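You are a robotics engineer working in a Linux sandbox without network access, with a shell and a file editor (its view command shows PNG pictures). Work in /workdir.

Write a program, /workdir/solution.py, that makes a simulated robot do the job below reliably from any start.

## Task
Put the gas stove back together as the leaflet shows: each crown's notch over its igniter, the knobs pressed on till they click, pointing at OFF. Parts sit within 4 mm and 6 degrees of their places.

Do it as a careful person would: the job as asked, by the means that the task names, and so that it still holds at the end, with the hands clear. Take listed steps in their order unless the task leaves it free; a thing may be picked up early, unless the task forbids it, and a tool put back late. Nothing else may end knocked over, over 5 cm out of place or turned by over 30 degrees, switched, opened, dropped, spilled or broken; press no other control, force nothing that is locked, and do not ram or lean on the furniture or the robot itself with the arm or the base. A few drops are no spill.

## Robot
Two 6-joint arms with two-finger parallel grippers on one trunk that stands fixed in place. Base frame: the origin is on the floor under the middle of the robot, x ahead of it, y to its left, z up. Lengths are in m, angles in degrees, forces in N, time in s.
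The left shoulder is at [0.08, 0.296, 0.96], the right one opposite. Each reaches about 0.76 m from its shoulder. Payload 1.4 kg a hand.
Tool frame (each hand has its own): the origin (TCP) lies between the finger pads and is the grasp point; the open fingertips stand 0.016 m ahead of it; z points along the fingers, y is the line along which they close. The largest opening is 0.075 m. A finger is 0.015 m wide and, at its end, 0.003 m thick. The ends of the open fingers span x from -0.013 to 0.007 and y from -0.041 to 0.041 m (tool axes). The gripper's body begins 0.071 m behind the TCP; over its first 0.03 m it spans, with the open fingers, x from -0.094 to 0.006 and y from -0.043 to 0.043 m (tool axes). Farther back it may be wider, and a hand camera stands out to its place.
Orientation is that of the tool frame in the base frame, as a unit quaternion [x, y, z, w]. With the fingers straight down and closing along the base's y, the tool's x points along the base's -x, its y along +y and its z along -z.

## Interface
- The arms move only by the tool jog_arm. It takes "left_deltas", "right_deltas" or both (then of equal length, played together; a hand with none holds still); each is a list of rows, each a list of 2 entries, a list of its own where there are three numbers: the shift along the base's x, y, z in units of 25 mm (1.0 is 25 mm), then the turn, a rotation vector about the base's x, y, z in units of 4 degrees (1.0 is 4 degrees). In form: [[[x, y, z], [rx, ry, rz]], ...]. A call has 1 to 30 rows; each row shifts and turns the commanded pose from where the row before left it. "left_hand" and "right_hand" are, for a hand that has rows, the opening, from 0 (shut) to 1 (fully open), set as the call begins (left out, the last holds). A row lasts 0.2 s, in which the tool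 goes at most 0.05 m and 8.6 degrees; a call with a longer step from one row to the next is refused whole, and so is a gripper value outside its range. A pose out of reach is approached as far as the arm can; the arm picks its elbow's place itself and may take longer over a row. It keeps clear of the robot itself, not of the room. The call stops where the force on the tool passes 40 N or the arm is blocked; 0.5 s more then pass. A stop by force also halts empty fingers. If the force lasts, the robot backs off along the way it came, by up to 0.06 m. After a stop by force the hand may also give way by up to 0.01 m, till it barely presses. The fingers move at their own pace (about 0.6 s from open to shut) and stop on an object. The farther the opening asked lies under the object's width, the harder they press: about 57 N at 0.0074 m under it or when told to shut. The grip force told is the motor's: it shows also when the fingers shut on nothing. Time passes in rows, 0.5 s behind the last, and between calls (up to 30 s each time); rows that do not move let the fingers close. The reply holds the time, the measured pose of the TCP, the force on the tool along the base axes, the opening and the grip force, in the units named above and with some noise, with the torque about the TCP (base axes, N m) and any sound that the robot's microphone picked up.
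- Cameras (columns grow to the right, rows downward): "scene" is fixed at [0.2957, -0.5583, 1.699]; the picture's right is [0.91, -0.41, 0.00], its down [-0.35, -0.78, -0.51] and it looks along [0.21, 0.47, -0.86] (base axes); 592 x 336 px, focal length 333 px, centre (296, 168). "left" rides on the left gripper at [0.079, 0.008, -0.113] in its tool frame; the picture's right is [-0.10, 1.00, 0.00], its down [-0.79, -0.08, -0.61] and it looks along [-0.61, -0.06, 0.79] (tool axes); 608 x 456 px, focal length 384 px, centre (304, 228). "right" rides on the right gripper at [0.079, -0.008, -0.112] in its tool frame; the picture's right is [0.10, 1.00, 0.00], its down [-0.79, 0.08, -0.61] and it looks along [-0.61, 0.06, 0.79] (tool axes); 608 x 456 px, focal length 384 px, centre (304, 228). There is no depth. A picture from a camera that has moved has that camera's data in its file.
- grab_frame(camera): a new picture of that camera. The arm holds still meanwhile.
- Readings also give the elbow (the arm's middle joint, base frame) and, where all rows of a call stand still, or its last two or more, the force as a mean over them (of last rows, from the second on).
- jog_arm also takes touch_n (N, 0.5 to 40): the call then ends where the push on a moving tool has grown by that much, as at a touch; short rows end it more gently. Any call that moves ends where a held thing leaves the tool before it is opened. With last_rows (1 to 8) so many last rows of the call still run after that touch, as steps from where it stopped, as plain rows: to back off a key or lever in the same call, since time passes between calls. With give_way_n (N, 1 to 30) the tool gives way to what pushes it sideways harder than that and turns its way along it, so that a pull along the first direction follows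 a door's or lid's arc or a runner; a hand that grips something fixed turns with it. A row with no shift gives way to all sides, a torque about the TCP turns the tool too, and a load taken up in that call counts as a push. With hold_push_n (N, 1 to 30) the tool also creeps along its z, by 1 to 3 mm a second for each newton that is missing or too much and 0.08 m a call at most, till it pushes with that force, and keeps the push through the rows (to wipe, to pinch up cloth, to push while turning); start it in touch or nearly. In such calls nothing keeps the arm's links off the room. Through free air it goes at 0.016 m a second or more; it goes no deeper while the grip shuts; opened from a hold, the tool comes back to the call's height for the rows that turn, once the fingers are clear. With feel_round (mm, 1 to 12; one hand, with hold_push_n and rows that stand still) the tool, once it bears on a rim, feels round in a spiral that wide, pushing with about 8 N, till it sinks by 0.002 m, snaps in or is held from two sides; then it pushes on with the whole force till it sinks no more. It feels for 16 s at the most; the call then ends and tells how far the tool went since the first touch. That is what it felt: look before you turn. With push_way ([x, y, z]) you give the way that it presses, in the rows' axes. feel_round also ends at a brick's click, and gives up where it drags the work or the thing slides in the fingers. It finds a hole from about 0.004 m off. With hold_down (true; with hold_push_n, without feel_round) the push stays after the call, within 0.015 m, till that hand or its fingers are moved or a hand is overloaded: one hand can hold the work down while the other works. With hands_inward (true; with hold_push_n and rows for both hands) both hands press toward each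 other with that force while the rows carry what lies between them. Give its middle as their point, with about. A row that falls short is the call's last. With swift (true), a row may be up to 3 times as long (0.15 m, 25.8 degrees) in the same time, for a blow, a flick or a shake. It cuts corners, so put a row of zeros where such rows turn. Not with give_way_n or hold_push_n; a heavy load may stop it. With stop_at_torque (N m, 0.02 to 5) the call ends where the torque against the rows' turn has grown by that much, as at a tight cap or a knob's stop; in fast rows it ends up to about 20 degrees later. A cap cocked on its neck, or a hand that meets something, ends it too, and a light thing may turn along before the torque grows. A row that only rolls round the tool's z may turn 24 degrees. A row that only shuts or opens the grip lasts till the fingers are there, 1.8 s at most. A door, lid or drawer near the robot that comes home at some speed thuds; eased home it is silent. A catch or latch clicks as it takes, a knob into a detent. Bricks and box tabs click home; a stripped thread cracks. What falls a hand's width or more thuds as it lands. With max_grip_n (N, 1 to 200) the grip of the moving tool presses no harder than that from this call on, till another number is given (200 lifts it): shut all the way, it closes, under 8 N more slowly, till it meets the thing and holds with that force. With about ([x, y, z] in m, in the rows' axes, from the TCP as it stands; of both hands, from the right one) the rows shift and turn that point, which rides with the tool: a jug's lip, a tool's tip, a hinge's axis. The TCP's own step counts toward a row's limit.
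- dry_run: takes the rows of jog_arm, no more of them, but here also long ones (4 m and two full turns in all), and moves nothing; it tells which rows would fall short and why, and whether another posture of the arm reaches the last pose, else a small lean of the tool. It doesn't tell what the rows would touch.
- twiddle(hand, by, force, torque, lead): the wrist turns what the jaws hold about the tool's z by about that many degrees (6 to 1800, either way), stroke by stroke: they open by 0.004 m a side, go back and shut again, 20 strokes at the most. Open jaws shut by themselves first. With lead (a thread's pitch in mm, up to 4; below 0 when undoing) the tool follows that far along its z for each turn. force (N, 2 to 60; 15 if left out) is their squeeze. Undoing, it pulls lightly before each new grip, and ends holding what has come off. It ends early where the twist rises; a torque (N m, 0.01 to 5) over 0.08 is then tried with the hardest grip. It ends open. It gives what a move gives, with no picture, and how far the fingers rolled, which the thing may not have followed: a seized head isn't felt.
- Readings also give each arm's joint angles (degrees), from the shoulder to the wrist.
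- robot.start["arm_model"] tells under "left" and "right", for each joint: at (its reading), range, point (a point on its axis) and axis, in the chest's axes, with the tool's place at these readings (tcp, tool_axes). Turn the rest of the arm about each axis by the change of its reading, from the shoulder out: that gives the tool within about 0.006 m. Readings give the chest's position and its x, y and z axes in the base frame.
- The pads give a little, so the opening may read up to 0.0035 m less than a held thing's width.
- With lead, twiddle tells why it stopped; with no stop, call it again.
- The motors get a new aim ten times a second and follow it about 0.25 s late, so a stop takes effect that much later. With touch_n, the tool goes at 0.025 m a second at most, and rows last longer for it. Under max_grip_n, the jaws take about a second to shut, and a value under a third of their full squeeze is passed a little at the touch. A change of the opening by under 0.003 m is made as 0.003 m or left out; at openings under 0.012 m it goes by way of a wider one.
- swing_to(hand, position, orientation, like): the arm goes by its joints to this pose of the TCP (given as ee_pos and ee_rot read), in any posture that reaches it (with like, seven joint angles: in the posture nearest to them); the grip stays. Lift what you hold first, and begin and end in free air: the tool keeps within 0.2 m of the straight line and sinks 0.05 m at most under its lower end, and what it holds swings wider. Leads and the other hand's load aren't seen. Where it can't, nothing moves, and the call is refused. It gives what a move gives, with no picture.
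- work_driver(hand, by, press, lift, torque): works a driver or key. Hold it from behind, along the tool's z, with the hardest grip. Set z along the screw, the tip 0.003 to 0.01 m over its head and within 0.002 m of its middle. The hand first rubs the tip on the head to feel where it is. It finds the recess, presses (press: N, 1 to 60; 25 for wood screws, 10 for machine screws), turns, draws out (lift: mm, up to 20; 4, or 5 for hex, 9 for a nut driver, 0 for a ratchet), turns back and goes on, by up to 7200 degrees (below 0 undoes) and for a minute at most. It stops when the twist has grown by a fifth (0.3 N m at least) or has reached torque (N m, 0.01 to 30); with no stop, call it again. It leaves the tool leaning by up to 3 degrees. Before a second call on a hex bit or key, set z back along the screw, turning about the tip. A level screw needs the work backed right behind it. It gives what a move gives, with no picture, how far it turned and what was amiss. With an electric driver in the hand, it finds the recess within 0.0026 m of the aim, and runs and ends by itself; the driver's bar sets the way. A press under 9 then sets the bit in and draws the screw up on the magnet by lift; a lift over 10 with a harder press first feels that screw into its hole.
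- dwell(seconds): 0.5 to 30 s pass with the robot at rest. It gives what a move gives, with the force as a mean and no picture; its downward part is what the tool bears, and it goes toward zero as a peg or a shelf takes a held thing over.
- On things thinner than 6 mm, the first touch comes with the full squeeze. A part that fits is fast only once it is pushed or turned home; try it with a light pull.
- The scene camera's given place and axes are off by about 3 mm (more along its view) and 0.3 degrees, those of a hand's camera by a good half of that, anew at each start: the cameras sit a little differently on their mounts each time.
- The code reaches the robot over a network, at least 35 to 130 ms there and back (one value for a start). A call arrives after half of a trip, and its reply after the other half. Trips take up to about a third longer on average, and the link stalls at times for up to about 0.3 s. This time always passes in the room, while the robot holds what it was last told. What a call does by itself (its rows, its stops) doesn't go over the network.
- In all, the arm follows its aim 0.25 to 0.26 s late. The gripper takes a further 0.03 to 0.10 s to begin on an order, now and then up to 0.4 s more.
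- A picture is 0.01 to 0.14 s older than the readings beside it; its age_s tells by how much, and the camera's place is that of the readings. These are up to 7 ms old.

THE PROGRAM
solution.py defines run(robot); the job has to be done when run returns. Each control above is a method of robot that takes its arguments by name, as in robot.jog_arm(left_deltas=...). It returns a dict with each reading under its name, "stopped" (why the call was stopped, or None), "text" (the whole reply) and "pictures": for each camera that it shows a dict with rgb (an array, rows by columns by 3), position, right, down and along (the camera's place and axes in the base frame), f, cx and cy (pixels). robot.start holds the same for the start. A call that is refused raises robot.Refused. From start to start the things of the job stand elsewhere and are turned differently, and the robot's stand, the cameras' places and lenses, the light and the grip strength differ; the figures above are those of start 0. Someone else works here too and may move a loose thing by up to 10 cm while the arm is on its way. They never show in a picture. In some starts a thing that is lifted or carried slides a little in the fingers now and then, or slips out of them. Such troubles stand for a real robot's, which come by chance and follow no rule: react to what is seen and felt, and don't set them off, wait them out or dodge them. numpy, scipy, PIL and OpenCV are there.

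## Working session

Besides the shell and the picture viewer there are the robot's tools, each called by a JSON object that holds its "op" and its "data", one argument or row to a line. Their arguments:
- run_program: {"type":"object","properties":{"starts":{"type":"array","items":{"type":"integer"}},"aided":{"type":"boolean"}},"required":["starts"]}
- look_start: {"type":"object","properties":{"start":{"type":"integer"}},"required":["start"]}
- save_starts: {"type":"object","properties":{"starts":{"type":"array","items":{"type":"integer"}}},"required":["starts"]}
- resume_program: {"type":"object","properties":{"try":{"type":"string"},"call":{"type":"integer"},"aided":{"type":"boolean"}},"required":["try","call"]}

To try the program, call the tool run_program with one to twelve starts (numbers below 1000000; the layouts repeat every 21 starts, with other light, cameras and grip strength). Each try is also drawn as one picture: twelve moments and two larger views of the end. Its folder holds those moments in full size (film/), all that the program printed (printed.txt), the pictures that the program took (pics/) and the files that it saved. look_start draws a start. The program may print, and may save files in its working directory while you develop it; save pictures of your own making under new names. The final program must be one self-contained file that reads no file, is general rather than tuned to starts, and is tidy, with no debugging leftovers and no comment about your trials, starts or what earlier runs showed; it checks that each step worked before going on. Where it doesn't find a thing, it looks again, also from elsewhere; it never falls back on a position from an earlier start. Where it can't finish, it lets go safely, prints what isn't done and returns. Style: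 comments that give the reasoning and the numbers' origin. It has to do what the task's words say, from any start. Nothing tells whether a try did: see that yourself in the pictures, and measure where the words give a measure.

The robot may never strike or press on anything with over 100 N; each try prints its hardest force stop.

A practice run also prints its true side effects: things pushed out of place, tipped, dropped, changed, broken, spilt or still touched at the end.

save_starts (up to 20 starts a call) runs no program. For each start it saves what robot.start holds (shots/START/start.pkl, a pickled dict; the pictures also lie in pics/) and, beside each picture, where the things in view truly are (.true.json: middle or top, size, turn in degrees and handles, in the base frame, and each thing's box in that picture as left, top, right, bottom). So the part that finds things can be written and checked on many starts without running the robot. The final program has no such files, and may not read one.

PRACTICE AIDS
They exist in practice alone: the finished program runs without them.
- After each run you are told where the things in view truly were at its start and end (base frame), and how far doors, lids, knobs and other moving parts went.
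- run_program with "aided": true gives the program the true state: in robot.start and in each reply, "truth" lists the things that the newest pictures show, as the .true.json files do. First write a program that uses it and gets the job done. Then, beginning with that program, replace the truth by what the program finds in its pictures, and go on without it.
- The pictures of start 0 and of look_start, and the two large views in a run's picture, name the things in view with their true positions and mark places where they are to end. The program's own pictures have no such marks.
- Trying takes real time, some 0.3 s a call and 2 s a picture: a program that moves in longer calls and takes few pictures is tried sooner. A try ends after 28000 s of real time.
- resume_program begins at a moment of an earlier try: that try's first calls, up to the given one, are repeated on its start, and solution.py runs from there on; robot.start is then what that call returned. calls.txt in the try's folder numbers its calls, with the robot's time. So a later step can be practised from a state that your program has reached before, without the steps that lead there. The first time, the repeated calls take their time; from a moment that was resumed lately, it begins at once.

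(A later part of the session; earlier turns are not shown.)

```bash
cd /workdir; cat src/a_head.py src/e_world.py src/f_plan.py
```

```text
"""Puts a three-burner gas stove together: crowns, caps, pan supports, knobs.

The arms are soft and stand some degrees off what they read, while the seats have 1 to 2 mm of
play. So all poses come from the hand cameras, by laying models of the things on the pictures'
edges. The stove first serves to calibrate both arms. Then each part is found, gripped, aimed by
pictures that show it together with the stove, lowered in, and looked at once it is let go.
"""
from collections import namedtuple

import cv2
import numpy as np
from numpy.linalg import inv, norm
from scipy.ndimage import gaussian_filter1d
from scipy.optimize import least_squares
from scipy.spatial.transform import Rotation

MM = 0.001
X, Y, Z = 0, 1, 2


class GiveUp(Exception):
    """A step that cannot be done; the text says which."""


class Upset(Exception):
    """A move that went otherwise than planned, after which the step is begun anew."""


# ---------------------------------------------------------------- poses (4 x 4)

def shift(x=0.0, y=0.0, z=0.0):
    """A pure shift; arrays give a stack of poses."""
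    t = np.stack(np.broadcast_arrays(x, y, z), -1)
    T = np.tile(np.eye(4), t.shape[:-1] + (1, 1))
    T[..., :3, 3] = t
    return T


def turn(axis, degrees):
    """A pure turn about X, Y or Z; an array gives a stack of poses."""
    a = np.radians(degrees)
    T = np.tile(np.eye(4), np.shape(a) + (1, 1))
    i, j = (axis + 1) % 3, (axis + 2) % 3
    T[..., i, i] = T[..., j, j] = np.cos(a)
    T[..., j, i], T[..., i, j] = np.sin(a), -np.sin(a)
    return T


def pose(rotation, position):
    T = np.eye(4)
    T[:3, :3], T[:3, 3] = rotation.as_matrix(), position
    return T


def from_twist(v):
    """The pose of a shift (m) and a rotation vector (rad)."""
    return pose(Rotation.from_rotvec(v[3:]), v[:3])


def to_twist(T):
    return np.concatenate([T[..., :3, 3], Rotation.from_matrix(T[..., :3, :3]).as_rotvec()], -1)


def adjoint(T):
    """Carries a twist from the axes of T into the axes that T is given in."""
    R = T[:3, :3]
    return np.block([[R, np.cross(T[:3, 3], R.T).T], [np.zeros((3, 3)), R]])


def spread(mm, degrees):
    """Standard deviations of a twist, from mm and degrees (one figure or three each)."""
    return np.r_[np.ones(3) * mm * MM, np.radians(np.ones(3) * degrees)]


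def apply(T, points):
    return np.asarray(points) @ T[:3, :3].T + T[:3, 3]


def unit(v):
    return v / (norm(v, axis=-1, keepdims=True) + 1e-12)


def wrap(degrees, period=360):
    return (degrees + period / 2) % period - period / 2


def yaw_of(T):
    return np.degrees(np.arctan2(T[1, 0] - T[0, 1], T[0, 0] + T[1, 1]))


def tilt_of(T):
    return np.degrees(np.arccos(np.clip(T[2, 2], -1, 1)))


def level(x, y, z, yaw):
    return shift(x, y, z) @ turn(Z, yaw)


# ---------------------------------------------------------------- the stove as a calibration target

class Sighting:
    """The stove's pose in a hand's camera, and how much it says about the hand's pose."""

    def __init__(self, view, fit):
        self.arm, self.reading, self.T = view.arm, view.reading, fit.T
        carry = adjoint(self.arm.mount @ fit.T)
        # Beyond the picture's own doubt, the arm's model leaves about 0.6 mm and 0.15 degrees.
        doubt = carry @ inv(fit.info + np.diag(spread(50, 10) ** -2)) @ carry.T + np.diag(spread(0.6, 0.15) ** 2)
        self.whiten = inv(np.linalg.cholesky(doubt))


def calibrate(arms, sightings, stove):
    """Fits the arms' errors and the level stove's pose to all sightings; returns that pose."""
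    count = len(Arm.ERROR_SPREAD)
    groups = []
    for k, arm in enumerate(arms):
        own = [s for s in sightings if s.arm is arm]
        if own:
            groups.append((arm, slice(4 + k * count, 4 + (k + 1) * count), np.array([s.reading for s in own]),
                           inv(arm.mount @ np.array([s.T for s in own])), np.array([s.whiten for s in own])))

    def residuals(x):
        terms = [x[4:]]
        for arm, part, readings, hands, whiten in groups:
            miss = to_twist(inv(arm.true(readings, x[part] * Arm.ERROR_SPREAD)) @ level(*x[:4]) @ hands)
            miss = (whiten @ miss[..., None])[..., 0]
            # A sighting that is far out counts the less for it.
            terms.append((miss / (1 + (miss ** 2).sum(1, keepdims=True) / 25) ** 0.25).ravel())
        return np.concatenate(terms)

    guess = np.concatenate([stove[:3, 3], [yaw_of(stove)]] + [arm.errors / Arm.ERROR_SPREAD for arm in arms])
    x = least_squares(residuals, guess, x_scale="jac", ftol=1e-4, max_nfev=15).x
    for arm, part, *_ in groups:
        arm.errors = x[part] * Arm.ERROR_SPREAD
    return level(*x[:4])


def search_stove(view, yaws):
    """Tries the stove at many places in front of the robot; returns the best fit or None."""
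    slider, back = Slider(view, 60), inv(view.camera)
    tried = [slider.best(STOVE, back @ level(x, y, z, yaw), (-3, 3))
             for x in (0.5, 0.57, 0.64, 0.71) for y in (-0.2, -0.07, 0.06, 0.19) for z in (0.77, 0.82) for yaw in yaws]
    tried.sort(key=lambda entry: -entry[0])
    fits = [Fit(view, STOVE, T, spread(40, 8), (16, 12, 8, 5, 3, 2)) for _, T in tried[:12]]
    best = max(fits, key=lambda fit: fit.share ** 2 * fit.seen)
    return best if best.share > 0.6 and best.seen > 150 else None


# ---------------------------------------------------------------- planning

LEANS = np.array([0, 10, 20, 25, 30, 35, 40, 45, 50, 55, 60])  # far places are reached only with leaning fingers
HOVER = 25 * MM  # over a grip; the fingertips then pass 10 mm over any part
WRISTWARD = -15 * MM  # along the tool's z, where the fingertips end and the rest of the hand begins
REGRIP = 6  # what setting a part down on the way counts for, against the terms of effort()
LAST_RESORT = 25  # the same for a grip that is askew, and turns the part into line as it shuts

# approach is the hand's pose on the part before the fingers shut, grip the one after it.
Move = namedtuple("Move", "cost arm opening approach grip target final")


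class Part:
    """A part and its pose; merit says how well it was seen, clarity how well its mark was."""

    def __init__(self, kind, T, merit=1.0, clarity=np.inf):
        self.kind, self.T, self.merit, self.clarity = kind, T, merit, clarity

    def apart(self, other):
        return norm(self.T[:2, 3] - other.T[:2, 3])


def hand_points(arm, gap):
    """Points all over the underside of a hand (tool axes): fingers, body, camera and its bar."""
    def along(outline):
        return np.vstack([np.linspace(a, b, 2 + int(norm(b - a) / (8 * MM)))[1:]
                          for a, b in zip(outline, np.roll(outline, 1, 0))])

    finger = along(FINGER + [0, gap / 2, 0])
    body = along(np.array([(7, 45, -70), (7, -45, -70), (-94, -45, -70), (-94, 45, -70)]) * MM)[::2]
    camera = apply(arm.mount, [np.array([x, y, z]) * MM for x in (-18, -6, 6, 18)
                               for y, z in ((-18, 3), (-18, -11), (-18, -25), (0, 3))])
    return np.vstack([finger, finger * [1, -1, 1], body, camera, np.linspace((0, 0, -0.11), arm.mount[:3, 3], 6)])


def part_points(kind):
    """Points on the underside of a part."""
    if kind is SUPPORT:
        return np.vstack([line((*a, 0), (*b, 0), 12, 0, -0.08)
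                          for a, b in rectangle(*[-kind.outer, kind.outer] * 2)])[:, :3]
    return np.vstack([ring(*s[:4], 16, 0)[:, :3] for s in kind.bodies if len(s) == 5])


class Room:
    """How high things stand, cell by cell: the trunk, the stove, the leaflet behind it, the parts."""
    CELL, ORIGIN, SHAPE = 2 * MM, np.array([0, -0.9]), (900, 550)
    MARGINS = np.array([2, 4, 8, 14]) * MM
    TRUNK, LEAFLET = solids((-200, 130, -340, 340, 0, 1000)), solids((-230, 230, 130, 350, 0, 300))

    def __init__(self, stove, parts):
        # Fingertips go near the table on purpose, so it counts as 10 mm lower than it is.
        self.table = stove[Z, 3] - STOVE.height
        height = np.full(self.SHAPE, self.table - 10 * MM, np.float32)
        things = [(self.TRUNK, np.eye(4)),
                  (STOVE.body + STOVE.cups + STOVE.igniters + STOVE.spindles + self.LEAFLET, stove)]
        hulls = [apply(T, corners(s)) for bodies, T in things + [(p.kind.bodies, p.T) for p in parts] for s in bodies]
        for hull in sorted(hulls, key=lambda hull: hull[:, Z].max()):
            cv2.fillConvexPoly(height, cv2.convexHull(self.cells(hull)), float(hull[:, Z].max()))
        widths = 2 * (self.MARGINS / self.CELL).round().astype(int) + 1
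        self.layers = [cv2.dilate(height, cv2.getStructuringElement(cv2.MORPH_ELLIPSE, (w, w))) for w in widths]

    def cells(self, points):
        cells = ((points[..., :2] - self.ORIGIN) / self.CELL).round()
        return np.clip(cells, 0, np.array(self.SHAPE[::-1]) - 1).astype(np.int32)

    def clearance(self, poses, points):
        """How far the points, riding with each pose, stay from everything; 14 mm at the most."""
        placed = points @ np.swapaxes(poses[..., :3, :3], -1, -2) + poses[..., None, :3, 3]
        cells = self.cells(placed)
        return np.max([np.minimum(margin, (placed[..., Z] - layer[cells[..., 1], cells[..., 0]]).min(-1))
                       for margin, layer in zip(self.MARGINS, self.layers)], 0)


def route(arm, room, there, points, pace):
    """The lowest way up, across and down to a pose that keeps the points clear of the room."""
    here, tried = arm.pose, []
    wanted = min(room.clearance(np.array([here, there]), points).min(), 12 * MM)
    # It ends going down by 12 mm or more, which takes up the joints' friction for the steps after it.
    for height in min(here[Z, 3], there[Z, 3]) + np.arange(12, 250, 15) * MM:
        up, over = arm.raised(here, height), arm.raised(there, height)
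        legs = [(here, up, True), (up, over, False), (over, there, True)]
        rising, across, falling = (room.clearance(arm.true(arm.leg(*leg, 0.15)), points).min() for leg in legs)
        tried.append((min(rising - wanted, falling - wanted, across - 12 * MM), legs))
        if tried[-1][0] > -0.1 * MM:
            break
    legs = max(tried, key=lambda entry: round(entry[0], 4))[1]
    return np.vstack([arm.leg(*leg, pace)[min(k, 1):] for k, leg in enumerate(legs)])


def vantage(arm, room, point, distance, aside=0, least_lean=-5):
    """The steepest free pose in reach that shows the point in the clear, 24 degrees off the fingers' line."""
    looking = hand_pose(point, arm.azimuth(point) + aside, np.arange(least_lean, 60, 5))
    for away in distance + np.array([0, 30, 60]) * MM:
        tried = looking @ shift(away * 0.407 - 0.079, 0, 0.1125 - away * 0.914)
        good = (arm.slack(tried) > 2) & (room.clearance(tried, hand_points(arm, OPEN)) > 10 * MM)
        if good.any():
            return tried[good.argmax()]
    return None


def opening_for(kind, askew=0):
    """9 mm of room on each side, also at the ends of the 40 mm of a bar that pass between the fingers."""
    return min(OPEN, kind.width + 18 * MM + 40 * MM * np.sin(np.radians(abs(askew))))


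def grips_of(kind, askew=0):
    """The hand's poses on a part, for every 10 degrees of heading and every lean.

    A leaning fingertip's lowest corner lies 6.5 mm beside the TCP and 16 mm ahead of it.
    """
    way, lean = np.meshgrid(np.arange(0, 360, 10), LEANS, indexing="ij")
    return (turn(Z, way) @ shift(-kind.tip[0], 0, kind.tip[1]) @ turn(Z, askew) @ turn(Y, 180 - lean)
            @ shift(-6.5 * MM * np.minimum(1, lean / 25), 0, -16 * MM))


def effort(arm, room, hands, points):
    """How awkward these poses are: near joint limits or other things, leaning, or rolled far.

    With the elbow nearly straight, every small move throws the hand about by some millimetres.
    Swung in by more than 40 degrees, an arm is far from where it was calibrated.
    """
    slack = np.minimum(arm.slack(hands), arm.slack(shift(z=HOVER + 10 * MM) @ hands))
    clear = room.clearance(hands, points)
    over_table = hands[..., Z, :3] @ points.T + hands[..., Z, 3:] - room.table
    free = (clear > 3 * MM) & (over_table > np.where(points[:, Z] < WRISTWARD, 10 * MM, 2 * MM)).all(-1)
    swivel, *_, roll = np.moveaxis(arm.joints(hands), -1, 0)
    cost = (18 / np.maximum(slack, 1) + 15 * MM / np.maximum(clear, MM) + LEANS / 25 + (roll / 90) ** 2
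            + np.maximum(0, -arm.side * swivel - 40) / 4)
    return np.where((slack > 1) & free, cost, np.inf)


def plan(arms, room, part, goal, spots):
    """The best next move of a part toward its goal.

    Where no one grip serves both ends, the part is set down at one of the spots, turned as
    suits the next grip, which may be the other arm's.
    """
    kind = part.kind
    ways = np.array(kind.ways) // 10
    spots = [spot for spot in spots if room.clearance(spot, np.vstack(
        [ring(0, 0, share * kind.radius, 0, 40, 0)[:, :3] for share in (0.3, 0.7, 1)])) > 7 * MM]
    skews = (0, 15, -15, 30, -30, 45, -45) if kind in (SUPPORT, KNOB) else (0,)

    def rate(arm, T, askew=0, ways=slice(None)):
        points = hand_points(arm, opening_for(kind, askew))
        if T[Z, 3] > goal[Z, 3] - STOVE.height / 2:
            # Round a seat there is room for the fingertips, though less than elsewhere is asked for.
            points = points[points[:, Z] < WRISTWARD]
        return effort(arm, room, T @ grips_of(kind, askew)[ways], points) + (LAST_RESORT + abs(askew) / 5) * bool(askew)

    here = np.array([[rate(arm, part.T, askew, ways) for arm in arms] for askew in skews])
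    there = np.array([[rate(arm, T) for arm in arms] for T in [goal] + spots])
    # Axes: place, the part's turn there, arm, way, lean.
    there = there[:, :, (np.arange(36)[:, None] + ways) % 36].transpose(0, 2, 1, 3, 4)
    there[0, ..., LEANS > 50] = np.inf  # the camera would see the stove edge on
    left_over = np.full(there.shape[:2] + (1, 1, 1), np.inf)
    left_over[0, ::kind.period // 10] = 0
    for _ in range(2):
        onward = (there + left_over).min((0, 1))
        left_over[1:] = REGRIP + (there[1:] + onward).min((2, 3, 4), keepdims=True)
    total = here.min(0) + there + left_over
    place, turns, arm, way, lean = np.unravel_index(total.argmin(), total.shape)
    askew = skews[here[:, arm, way, lean].argmin()]
    approach, grip = (grips_of(kind, degrees)[ways[way], lean] for degrees in (askew, 0))
    target = ([goal] + spots)[place] @ turn(Z, 10 * turns)
    return Move(total.min(), arms[arm], opening_for(kind, askew), approach, grip, target, place == 0)
```

```bash
cd /workdir; cat src/g_job.py
```

```text
# ---------------------------------------------------------------- the job

def upright(T, height):
    return level(*T[:2, 3], height, yaw_of(T))


class Job:
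    # Views of the stove for calibration: a point on it (x toward the arm's own side, y), the
    # hand's heading beside the arm's, the least lean and the distance. They use every joint.
    CALIBRATION = [((0.05, -0.03), 0, 20, 0.33), ((0.1, -0.04), 45, 10, 0.27), ((0.1, -0.04), -45, 10, 0.27),
                   ((0, -0.02), 0, 42, 0.24), ((0.135, -0.05), 0, 15, 0.2), ((0.17, -0.07), 90, 0, 0.25)]
    # Points on the table whose pictures cover all that one arm can reach round the stove.
    SURVEY = [(0.07, -0.2), (0.27, -0.2), (0.46, -0.13), (0.34, -0.03), (0.37, 0.1)]
    # Where the tries at a seat aim, outward from the shoulder and sideways. The seats have 1 to 2 mm
    # of play and the hand jitters by about 1 mm, so the same aim is worth a second try. It lies short,
    # as a part that lands on the brim slides outward under the push, and so falls in.
    NUDGES = np.array([(-1.2, 0), (-1.2, 0), (-2.4, 0), (-1.2, 1.2), (-1.2, -1.2), (0, 0), (-1.2, 0)]) * MM

    def __init__(self, robot):
        self.arms = [Arm(robot, "right"), Arm(robot, "left")]
        self.stove, self.loose, self.seated, self.spots = None, [], {}, []
        self.parked, self.missed = [], []

    @property
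    def table(self):
        return self.stove[Z, 3] - STOVE.height

    def room(self, without=None):
        return Room(self.stove, [part for part in self.loose + list(self.seated.values()) if part is not without])

    def seat(self, kind, column):
        """Where a part belongs; a cap follows its crown, which has some play in the burner."""
        seat = self.stove @ shift(STOVE.columns[column], *kind.seat)
        if kind in CAPS:
            seat[:2, 3] = self.seated[CROWNS[column], column].T[:2, 3]
        return seat

    # ------------------------------------------------------------ moving

    def steer(self, arm, T, opening=None):
        """Takes a hand, and the part it holds, to T by a free way; returns whether it got there."""
        points = hand_points(arm, max(arm.gap, opening or 0))
        if arm.load:
            points = np.vstack([points, apply(arm.held, part_points(arm.load.kind))])
        for _ in range(3):
            arm.play(route(arm, self.room(arm.load), T, points, 0.6 if arm.load else 1), opening)
            if arm.reply["stopped"]:
                arm.rise(30 * MM)
            elif norm(arm.pose[:3, 3] - T[:3, 3]) < 30 * MM:  # sag and friction leave up to 25 mm
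                return True
        return False

    def park(self, arm):
        if arm not in self.parked:
            aside = hand_pose((0.26, 0.45 * arm.side, 0.98), 30 * arm.side, 0)
            if self.stove is None:
                arm.go(aside, straight=False)
            else:
                self.steer(arm, aside)
            self.parked.append(arm)

    def travel(self, arm, T, opening=None):
        """Like steer, but the other arm gets out of the way first."""
        other = self.arms[arm is self.arms[0]]
        self.park(other)
        self.parked = [other]
        return self.steer(arm, T, opening)

    def hover(self, arm, T, opening=None):
        if not self.travel(arm, T, opening):
            raise Upset("is behind something that stops the arm")

    def look_at(self, point, distance, aside=0, least_lean=-5, arms=None):
        """A picture of the point by the arm that sees it best, or None if neither can get there."""
        room = self.room()
        poses = [(arm, vantage(arm, room, point, distance, -arm.side * aside, least_lean)) for arm in arms or self.arms]
        poses = [(arm, T) for arm, T in poses if T is not None]
        if not poses:
            return None
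        arm, T = min(poses, key=lambda pair: norm(point - pair[0].base) + 0.1 * (pair[0] in self.parked))
        self.travel(arm, T, OPEN)
        return arm.look()

    # ------------------------------------------------------------ seeing

    def find_stove(self):
        """Finds the stove from above, then calibrates both arms on it."""
        for tries, (y, heading, lean) in enumerate([(-0.16, 12, 25), (0.16, -12, 25), (-0.2, 35, 20), (0.2, -35, 20)]):
            arm, other = self.arms[tries % 2], self.arms[1 - tries % 2]
            self.park(other)
            self.parked = [other]
            arm.go(hand_pose((0.4, y, 0.99), heading, lean), straight=False)
            view = arm.look()
            arm.check_mount(view)
            # It faces the robot, give or take 15 degrees.
            fit = search_stove(view, (-104, -97, -90, -83, -76))
            if fit:
                break
        else:
            raise GiveUp("the stove was not found")
        sightings = [Sighting(view, fit)]
        self.stove = calibrate(self.arms, sightings, view.camera @ fit.T)
        for arm in (arm, other):
            for (x, y), aside, lean, distance in self.CALIBRATION:
                view = self.look_at(apply(self.stove, (-arm.side * x, y, 0)), distance, aside, lean, [arm])
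                if view:
                    arm.check_mount(view)
                    fit = self.fit_stove_widely(view)
                    if fit.share > 0.6:
                        sightings.append(Sighting(view, fit))
                        self.stove = calibrate(self.arms, sightings, self.stove)
            if sum(s.arm is arm for s in sightings) < 2:
                raise GiveUp(f"the {arm.name} hand's camera does not show the stove")
            self.survey([arm])

    def fit_stove_widely(self, view):
        """The stove's fit where the hand may be up to 9 degrees off what it reads."""
        T = inv(view.camera) @ self.stove
        fits = [Fit(view, STOVE, T, spread(4, 1), (10, 5, 3, 2)),
                Fit(view, STOVE, Slider(view, 60).best(STOVE, T, (-6, -3, 0, 3, 6))[1], spread(20, 5), (10, 5, 3, 2))]
        return max(fits, key=lambda fit: fit.share)

    def correction(self, view, load, last=np.eye(4)):
        """The motion from the calibrated stove to the one in this picture; the last one if it shows too little."""
        back, hand = inv(view.camera), view.arm.true(view.reading)
        view.cover_parts([*self.seated.values(), load])
        fits = [Fit(view, STOVE, back @ self.stove, spread(2, 0.5), reaches, back @ start, inv(hand) @ self.stove)
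                for start in (self.stove, last @ self.stove) for reaches in ((8, 4, 2.5, 2), (18, 12, 8, 4, 2.5, 2))]
        view.unmask()
        fit = max(fits, key=lambda fit: fit.share)
        return view.camera @ fit.T @ inv(self.stove) if fit.share > 0.45 and fit.share * fit.seen > 10 else last

    def follow_stove(self):
        """Looks whether the stove has been moved; if so, what sits on it has gone along."""
        view = self.look_at(self.stove[:3, 3], 0.33)
        if view is None:
            return
        view.cover_parts(self.seated.values())
        if Fit(view, STOVE, inv(view.camera) @ self.stove, spread(3, 1)).share < 0.45:
            view.unmask()
            fit = search_stove(view, yaw_of(self.stove) + np.arange(-21, 22, 7))
            if fit:
                old, self.stove = self.stove, upright(view.camera @ fit.T, self.stove[Z, 3])
                for part in self.seated.values():
                    part.T = self.stove @ inv(old) @ part.T

    def survey(self, arms, aside=0, wider=1.0, sought=None):
        for arm in arms:
            for x, y in self.SURVEY:
                point = apply(self.stove, (-arm.side * x * wider, y * wider, -STOVE.height))
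                view = self.look_at(point, 0.35, aside, arms=[arm])
                if view:
                    self.notice(view, sought)

    def notice(self, view, sought=None):
        """Searches a picture for parts on the table, brings the list of loose parts up to date and returns those seen.

        For a kind that is sought in vain so far, even a poor match is kept for a closer look.
        """
        back, found = inv(view.camera), []
        view.cover_solids(STOVE.body + Room.LEAFLET, back @ self.stove)
        overhead = Overhead(view, self.table)
        for kind in KINDS:
            known = [upright(part.T, self.table) for part in self.loose if part.kind is kind]
            for T in overhead.candidates(kind) + known:
                fit = fit_standing(view, kind, T)
                # A part fits with about 0.8, or 0.6 for a far knob, whose clear mark makes up for it;
                # wood grain, shadows and other sizes stay under 0.65.
                if fit.share + 0.1 * min(fit.clarity, 1.2) > (0.52 if kind is sought else 0.69) and fit.in_view > 0.7:
                    merit = fit.share * fit.in_view - 0.5 * norm(fit.T[:3, 3])
                    found.append(Part(kind, upright(view.camera @ fit.T, self.table), merit, fit.clarity))
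        for old in self.loose:
            T = back @ old.T
            pixels = view.project(apply(T, part_points(old.kind)))
            plain = T[Z, 3] > 0.1 and norm(T[:3, 3]) < 0.4 and view.clear(pixels).all()
            if plain and not any(old.apart(new) < 15 * MM for new in found):
                old.merit = 0  # moved, or just in glare: it stays an obstacle until it shows up elsewhere
        view.unmask()
        kept = []
        for part in sorted(found + self.loose, key=lambda part: -part.merit - 0.1 * (part in found)):
            same = [other for other in kept if other.apart(part) < 0.6 * (other.kind.radius + part.kind.radius)]
            if not same:
                kept.append(part)
            elif same[0].kind is part.kind and same[0].clarity < min(part.clarity, 0.4):
                same[0].T, same[0].clarity = level(*same[0].T[:3, 3], yaw_of(part.T)), part.clarity
        self.loose = [part for k, part in enumerate(kept)
                      if part.merit or sum(other.kind is part.kind for other in kept[:k]) < self.wanting(part.kind)]
        return [part for part in self.loose
                if any(new.kind is part.kind and new.apart(part) < 15 * MM for new in found)]

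    def wanting(self, kind):
        return (3 if kind in (SUPPORT, KNOB) else 1) - sum(part.kind is kind for part in self.seated.values())

    def inspect(self, part):
        """Looks at a part on the table from nearby, from several sides if need be; returns it as seen, or None."""
        best = None
        for aside, distance in ((0, 0.22), (50, 0.22), (-50, 0.22), (0, 0.33)):
            view = self.look_at(part.T[:3, 3], distance, aside)
            seen = [new for new in self.notice(view) if new.kind is part.kind] if view else []
            if seen:
                part = best = min(seen, key=part.apart)
                if part.kind.mark is None or part.clarity > 0.4:
                    break
        return best

    def find_fallen(self, part):
        """Looks for a part under where it was last, be it aslant or on the stove; returns it or None.

        Seen face on, a tilt and its mirror image look alike, so two views have to agree.
        """
        kind, sightings = part.kind, []
        places = [level(*part.T[:2, 3], z, yaw_of(part.T)) for z in (self.table, self.stove[Z, 3])]
        point = np.mean(places, 0)[:3, 3]
        part.merit = 0
        for aside, farther in ((0, 0), (40, 0), (-40, 0), (20, 0.08), (-20, 0.08)):
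            view = self.look_at(point, 0.19 + kind.radius + farther, aside)
            if view is None:
                continue
            # Others of its kind would be taken for it, and a black cap swallows a support's outline.
            view.cover_parts(other for other in self.loose + list(self.seated.values())
                             if other is not part and other.merit and (other.kind is kind or kind is SUPPORT))
            fit = fit_fallen(view, kind, places + Overhead(view, self.table).candidates(kind))
            T = view.camera @ fit.T
            if fit.share < 0.55 or not -8 * MM < T[Z, 3] - self.table < 110 * MM:
                continue
            sightings.append(Part(kind, T, fit.share, fit.clarity))
            agreeing = [s for s in sightings if norm(s.T[:3, 3] - T[:3, 3]) < 8 * MM and tilt_of(inv(T) @ s.T) < 10]
            if len(agreeing) > 1:
                best = max(agreeing, key=lambda s: s.merit + min(s.clarity, 0.4))
                part.T, part.merit, part.clarity = best.T, best.merit / 2, best.clarity
                if tilt_of(T) < 7 and T[Z, 3] < self.table + 10 * MM:
                    part.T = upright(part.T, self.table)
                self.loose = [other for other in self.loose if other is not part] + [part]
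                return part
        return None

    def plan(self, part, goal):
        """Parts may be set down in front of the stove, just far enough for a support, or wherever one has stood."""
        ahead = STOVE.half_depth + SUPPORT.radius + 13 * MM
        row = [self.stove @ shift(x, -ahead) for x in np.arange(-0.35, 0.36, 0.05)]
        spots = [level(*T[:2, 3], self.table, yaw_of(self.stove)) for T in row + self.spots + [part.T]]
        return plan(self.arms, self.room(part), part, goal, spots)

    def choose(self, kind, goal):
        """The loose part of this kind that is easiest to bring to the goal, freshly seen."""
        for aside, wider in ((0, 1), (40, 1.15), (-40, 0.9), (None, None)):
            known = [part for part in self.loose if part.kind is kind]
            for old in sorted(known, key=lambda part: (not part.merit, self.plan(part, goal).cost)):
                part = self.inspect(old) or self.find_fallen(old)
                if part:
                    return part
            if aside is not None:
                self.survey(sorted(self.arms, key=lambda arm: arm in self.parked), aside, wider, kind)
        raise GiveUp(f"no {kind.name} was found")

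    def refit(self, view, part, sigma, guesses=(), axes=np.eye(4), least=0):
        """Updates a part's pose from a close picture, if it is about there or at one of the guesses.

        Returns the fit's share, or 0 if it does not show so.
        """
        kind, slider, fits = part.kind, Slider(view, 30), []
        for k, T in enumerate(inv(view.camera) @ T for T in (part.T, *guesses)):
            # Its shadow below and the glare on its top run alongside its outline, so try other heights too.
            starts = [slider.best(kind, T)[1], *T @ shift(z=sigma[Z] * (np.zeros(1) if k else np.arange(-2, 3)))]
            fits += [Fit(view, kind, T, sigma, (6, 4, 2.5, 2), start, axes) for start in starts]
        fit = max(fits, key=lambda fit: fit.share)
        # Against the light, glare and shadow can swallow over half of a cap's outline.
        if fit.share <= max(least, 0.36 if kind in CAPS else 0.42):
            return 0
        # Seen from under 25 degrees, a gleam on a knob's ridge looks like its pointer.
        if kind in CROWNS or kind is KNOB and unit(inv(fit.T)[:3, 3])[Z] > 0.42:
            degrees, clarity = find_mark(view, kind, fit.T)
            if clarity > 0.3 and abs(wrap(degrees)) > 20:
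                return 0
        part.T = view.camera @ fit.T
        return fit.share

    def check(self, part, column):
        """Looks at a part that was let go on the stove; if it sits right, counts it as seated and returns True."""
        kind, seat, misses = part.kind, self.seat(part.kind, column), []
        for aside in (0, 35, -35):
            view = self.look_at(seat[:3, 3], max(0.17, 0.13 + 1.5 * kind.radius), aside)
            if view is None:
                continue
            fix = self.correction(view, part)
            if kind is SUPPORT:
                stove = inv(view.camera) @ fix @ self.stove
                view.cover_parts(self.seated.values(), 3)
                view.cover_solids(STOVE.brims(column, inv(stove)[:3, 3]), stove, 3)
            seen = Part(kind, fix @ part.T)
            lowered = fix @ level(*part.T[:2, 3], seat[Z, 3], yaw_of(part.T))
            if not self.refit(view, seen, spread(2, (2, 2, 4)), [lowered]):
                continue
            part.T = inv(fix) @ seen.T
            off = inv(seat) @ part.T
            # One camera tells distance worst, so a miss along its line of sight counts less.
            sight = unit((inv(seat) @ view.camera)[:3, 3])
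            turned = 0 if kind in CAPS else wrap(yaw_of(off), kind.period)
            misses.append(np.r_[off[:3, 3] - 0.4 * (off[:3, 3] @ sight) * sight, np.degrees(off[:2, Z]), turned])
            miss = np.mean(misses, 0)
            # The task allows 4 mm and 6 degrees; the rest is kept for the error of this measure.
            # A support with one side on the well's brim is tilted by 2.5 degrees. For a knob,
            # the click has told that it is home, and only its turn is in question.
            mm, tilt = {SUPPORT: (3, 1.8), KNOB: (7, 6)}.get(kind, (3, 3.5))
            if norm(miss[:3]) < mm * MM and norm(miss[3:5]) < tilt and abs(miss[5]) < 4:
                self.loose = [other for other in self.loose if other is not part]
                self.seated[kind, column] = part
                return True
        return False

    # ------------------------------------------------------------ handling

    def pick(self, part, move):
        """Grips a part and lifts it clear."""
        arm, kind = move.arm, part.kind
        self.hover(arm, shift(z=HOVER) @ part.T @ move.approach, move.opening)
        # If it was missed here before and then found here again, it is only hard to see from this side.
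        if not (self.refit(arm.look(), part, spread((3.5, 3.5, 3), (0.5, 0.5, 3)))
                or any(part.apart(missed) < 8 * MM for missed in self.missed)):
            self.missed.append(Part(kind, part.T))
            raise Upset("is not where it was")
        arm.lower(shift(z=2 * MM) @ part.T @ move.approach)
        self.refit(arm.look(), part, spread(1, (0.5, 0.5, 1.5)))
        if not -max(4 * MM, kind.tip[1] / 3) < arm.lower(part.T @ move.approach) < 2 * MM:
            raise Upset("could not be reached")
        part.T = part.T @ move.approach @ inv(move.grip)
        arm.source, arm.held = arm.pose, inv(arm.pose) @ part.T
        arm.held[Y, 3] = 0  # the fingers centre it
        arm.set_fingers(0)
        part.merit /= 4  # any new sighting will be worth more
        if not -PADS_GIVE < arm.gap - kind.width < 2.5 * MM:
            raise Upset("was not gripped")
        arm.load = part
        self.spots.append(part.T)
        # Taking up its weight first keeps the hand from dragging it as it rises.
        if arm.exert((0, 0, kind.weight)):
            arm.rise(HOVER + 5 * MM)
        self.sight_load(arm)

    def let_go(self, arm, kind):
        """Sheds the weight, opens and rises. A cap is just let fall: pushed down, it would turn its crown."""
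        load, arm.load = arm.load, None
        if load and kind not in CAPS:
            arm.exert((0, 0, -kind.weight))
        arm.set_fingers(max(arm.gap, opening_for(kind)))
        arm.rise(HOVER + 12 * MM)

    def sight_load(self, arm):
        """Takes a picture and finds the part in the hand, where it may have slid or swung."""
        part, view = arm.load, arm.look()
        share = self.refit(view, part, spread((1, 0.7, 1), (1.5, 3, 1.5)), axes=arm.held)
        if share < 0.6:
            swung = [arm.pose @ turn(Y, degrees) @ arm.held for degrees in (-30, -20, -10, 10, 20, 30)]
            self.refit(view, part, spread((4, 0.7, 4), (1.5, 6, 1.5)), swung, arm.held, max(share, 0.3) + 0.08)
        arm.held = inv(arm.pose) @ part.T
        return view

    def set_down(self, arm, spot):
        """Sets the load on the table, to be taken anew."""
        part = arm.load
        self.hover(arm, shift(z=HOVER) @ spot @ inv(arm.held))
        self.sight_load(arm)
        # The table's height is known to a few millimetres, so go on till it bears the part.
        arm.lower(shift(z=-12 * MM) @ spot @ inv(arm.held))
        self.let_go(arm, part.kind)
        part.T = upright(part.T, self.table)

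    def put_back(self, arm, kind):
        """Frees the hand; a part that it still holds goes back to where it was taken."""
        try:
            if arm.load:
                self.travel(arm, shift(z=HOVER) @ arm.source)
                arm.lower(shift(z=-12 * MM) @ arm.source)
        except Upset as reason:
            print(f"The {kind.name} {reason}.")
        self.let_go(arm, kind)

    def insert(self, arm, seat):
        """Brings the load over its seat, aims by the picture, lowers it in and lets go.

        Returns False if a knob has not clicked.
        """
        part, kind, clicks, fix = arm.load, arm.load.kind, arm.clicks, np.eye(4)
        outward = turn(Z, arm.azimuth(seat[:3, 3]))
        # Parts go down till the seat bears them, but a cap stops just short of its crown.
        bottom = shift(z=1.5 * MM if kind in CAPS else -5 * MM)
        for nudge in self.NUDGES:
            if arm.slack(seat @ inv(arm.held)) < 0:
                raise Upset("has slid too far in the hand")
            nudge = shift(*apply(outward, (*nudge, 0)))
            self.hover(arm, shift(z=kind.entry + 18 * MM) @ seat @ inv(arm.held))
            for height in (9 * MM, 4 * MM):
                fix = self.correction(self.sight_load(arm), part, fix)
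                goal = nudge @ fix @ seat @ inv(arm.held)
                if arm.lower(shift(z=kind.entry + height) @ goal) > 8 * MM:
                    raise Upset("meets something over its seat")
            arm.lower(bottom @ goal, force=5 if kind is KNOB else 2)
            # This low the part hides most of the stove, so only the part is sighted anew.
            self.sight_load(arm)
            if (inv(fix) @ part.T)[Z, 3] - seat[Z, 3] < 0.7 * kind.entry:
                break
        else:
            raise Upset("does not go in")
        if kind is KNOB:
            # A push fit takes 5 to 25 N.
            for newtons in (14, 20, 25, 30):
                if arm.clicks == clicks:
                    arm.press(newtons)
            if arm.force[Z] > 4:
                arm.relax()
        self.let_go(arm, kind)
        part.T = inv(fix) @ part.T
        return kind is not KNOB or arm.clicks > clicks

    def mount(self, kind, column):
        """Brings a part of this kind to its seat, and starts over with it where that goes wrong."""
        part = None
        for _ in range(7):
            seat = self.seat(kind, column)
            part = part or self.choose(kind, seat)
            move = self.plan(part, seat)
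            if not np.isfinite(move.cost):
                raise GiveUp(f"the {kind.name} is out of reach")
            try:
                self.pick(part, move)
                if not move.final:
                    self.set_down(move.arm, move.target)
                    part = self.inspect(part) or self.find_fallen(part)
                    continue
                if self.insert(move.arm, move.target) and self.check(part, column):
                    return
                print(f"The {kind.name} does not sit right.")
            except Upset as reason:
                print(f"The {kind.name} {reason}.")
                self.put_back(move.arm, kind)
            self.follow_stove()
            part = self.find_fallen(part)
            # It may lie right after all, though a knob will not have clicked by itself.
            if part and kind is not KNOB and norm(part.T[:3, 3] - seat[:3, 3]) < 6 * MM and self.check(part, column):
                return
        raise GiveUp(f"the {kind.name} could not be put in place")

    def secure(self, kind, column):
        """Looks again at a part that others were carried past, and mounts it anew if it was knocked aside."""
        part = self.seated.pop((kind, column))
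        self.loose.append(part)
        if not self.check(part, column):
            print(f"The {kind.name} has left its place.")
            self.mount(kind, column)

    def withdraw(self):
        """Frees both hands and draws them back, some 0.3 m clear of the stove."""
        for arm in self.arms:
            if arm.load:
                self.put_back(arm, arm.load.kind)
        if self.stove is not None:
            for arm in sorted(self.arms, key=lambda arm: arm in self.parked):
                self.steer(arm, hand_pose((0.31, 0.25 * arm.side, 1.06), -38 * arm.side, 20))


def run(robot):
    job = Job(robot)
    steps = CROWNS, CAPS, [SUPPORT] * 3, [KNOB] * 3  # the leaflet's order
    try:
        job.find_stove()
        for kinds in steps:
            # The middle comes last, as either arm can serve it.
            for column in (0, 2, 1):
                job.mount(kinds[column], column)
            if KNOB not in kinds:  # knobs hold fast
                for column in (0, 2):
                    job.secure(kinds[column], column)
        print("The stove is put together.")
    except (GiveUp, robot.Refused) as reason:
        missing = [f"{kinds[column].name} ({place})"
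                   for kinds in steps for column, place in enumerate(("left", "middle", "right"))
                   if (kinds[column], column) not in job.seated]
        print(f"Stopped: {reason}. Not put on: {', '.join(missing)}.")
    job.withdraw()
```

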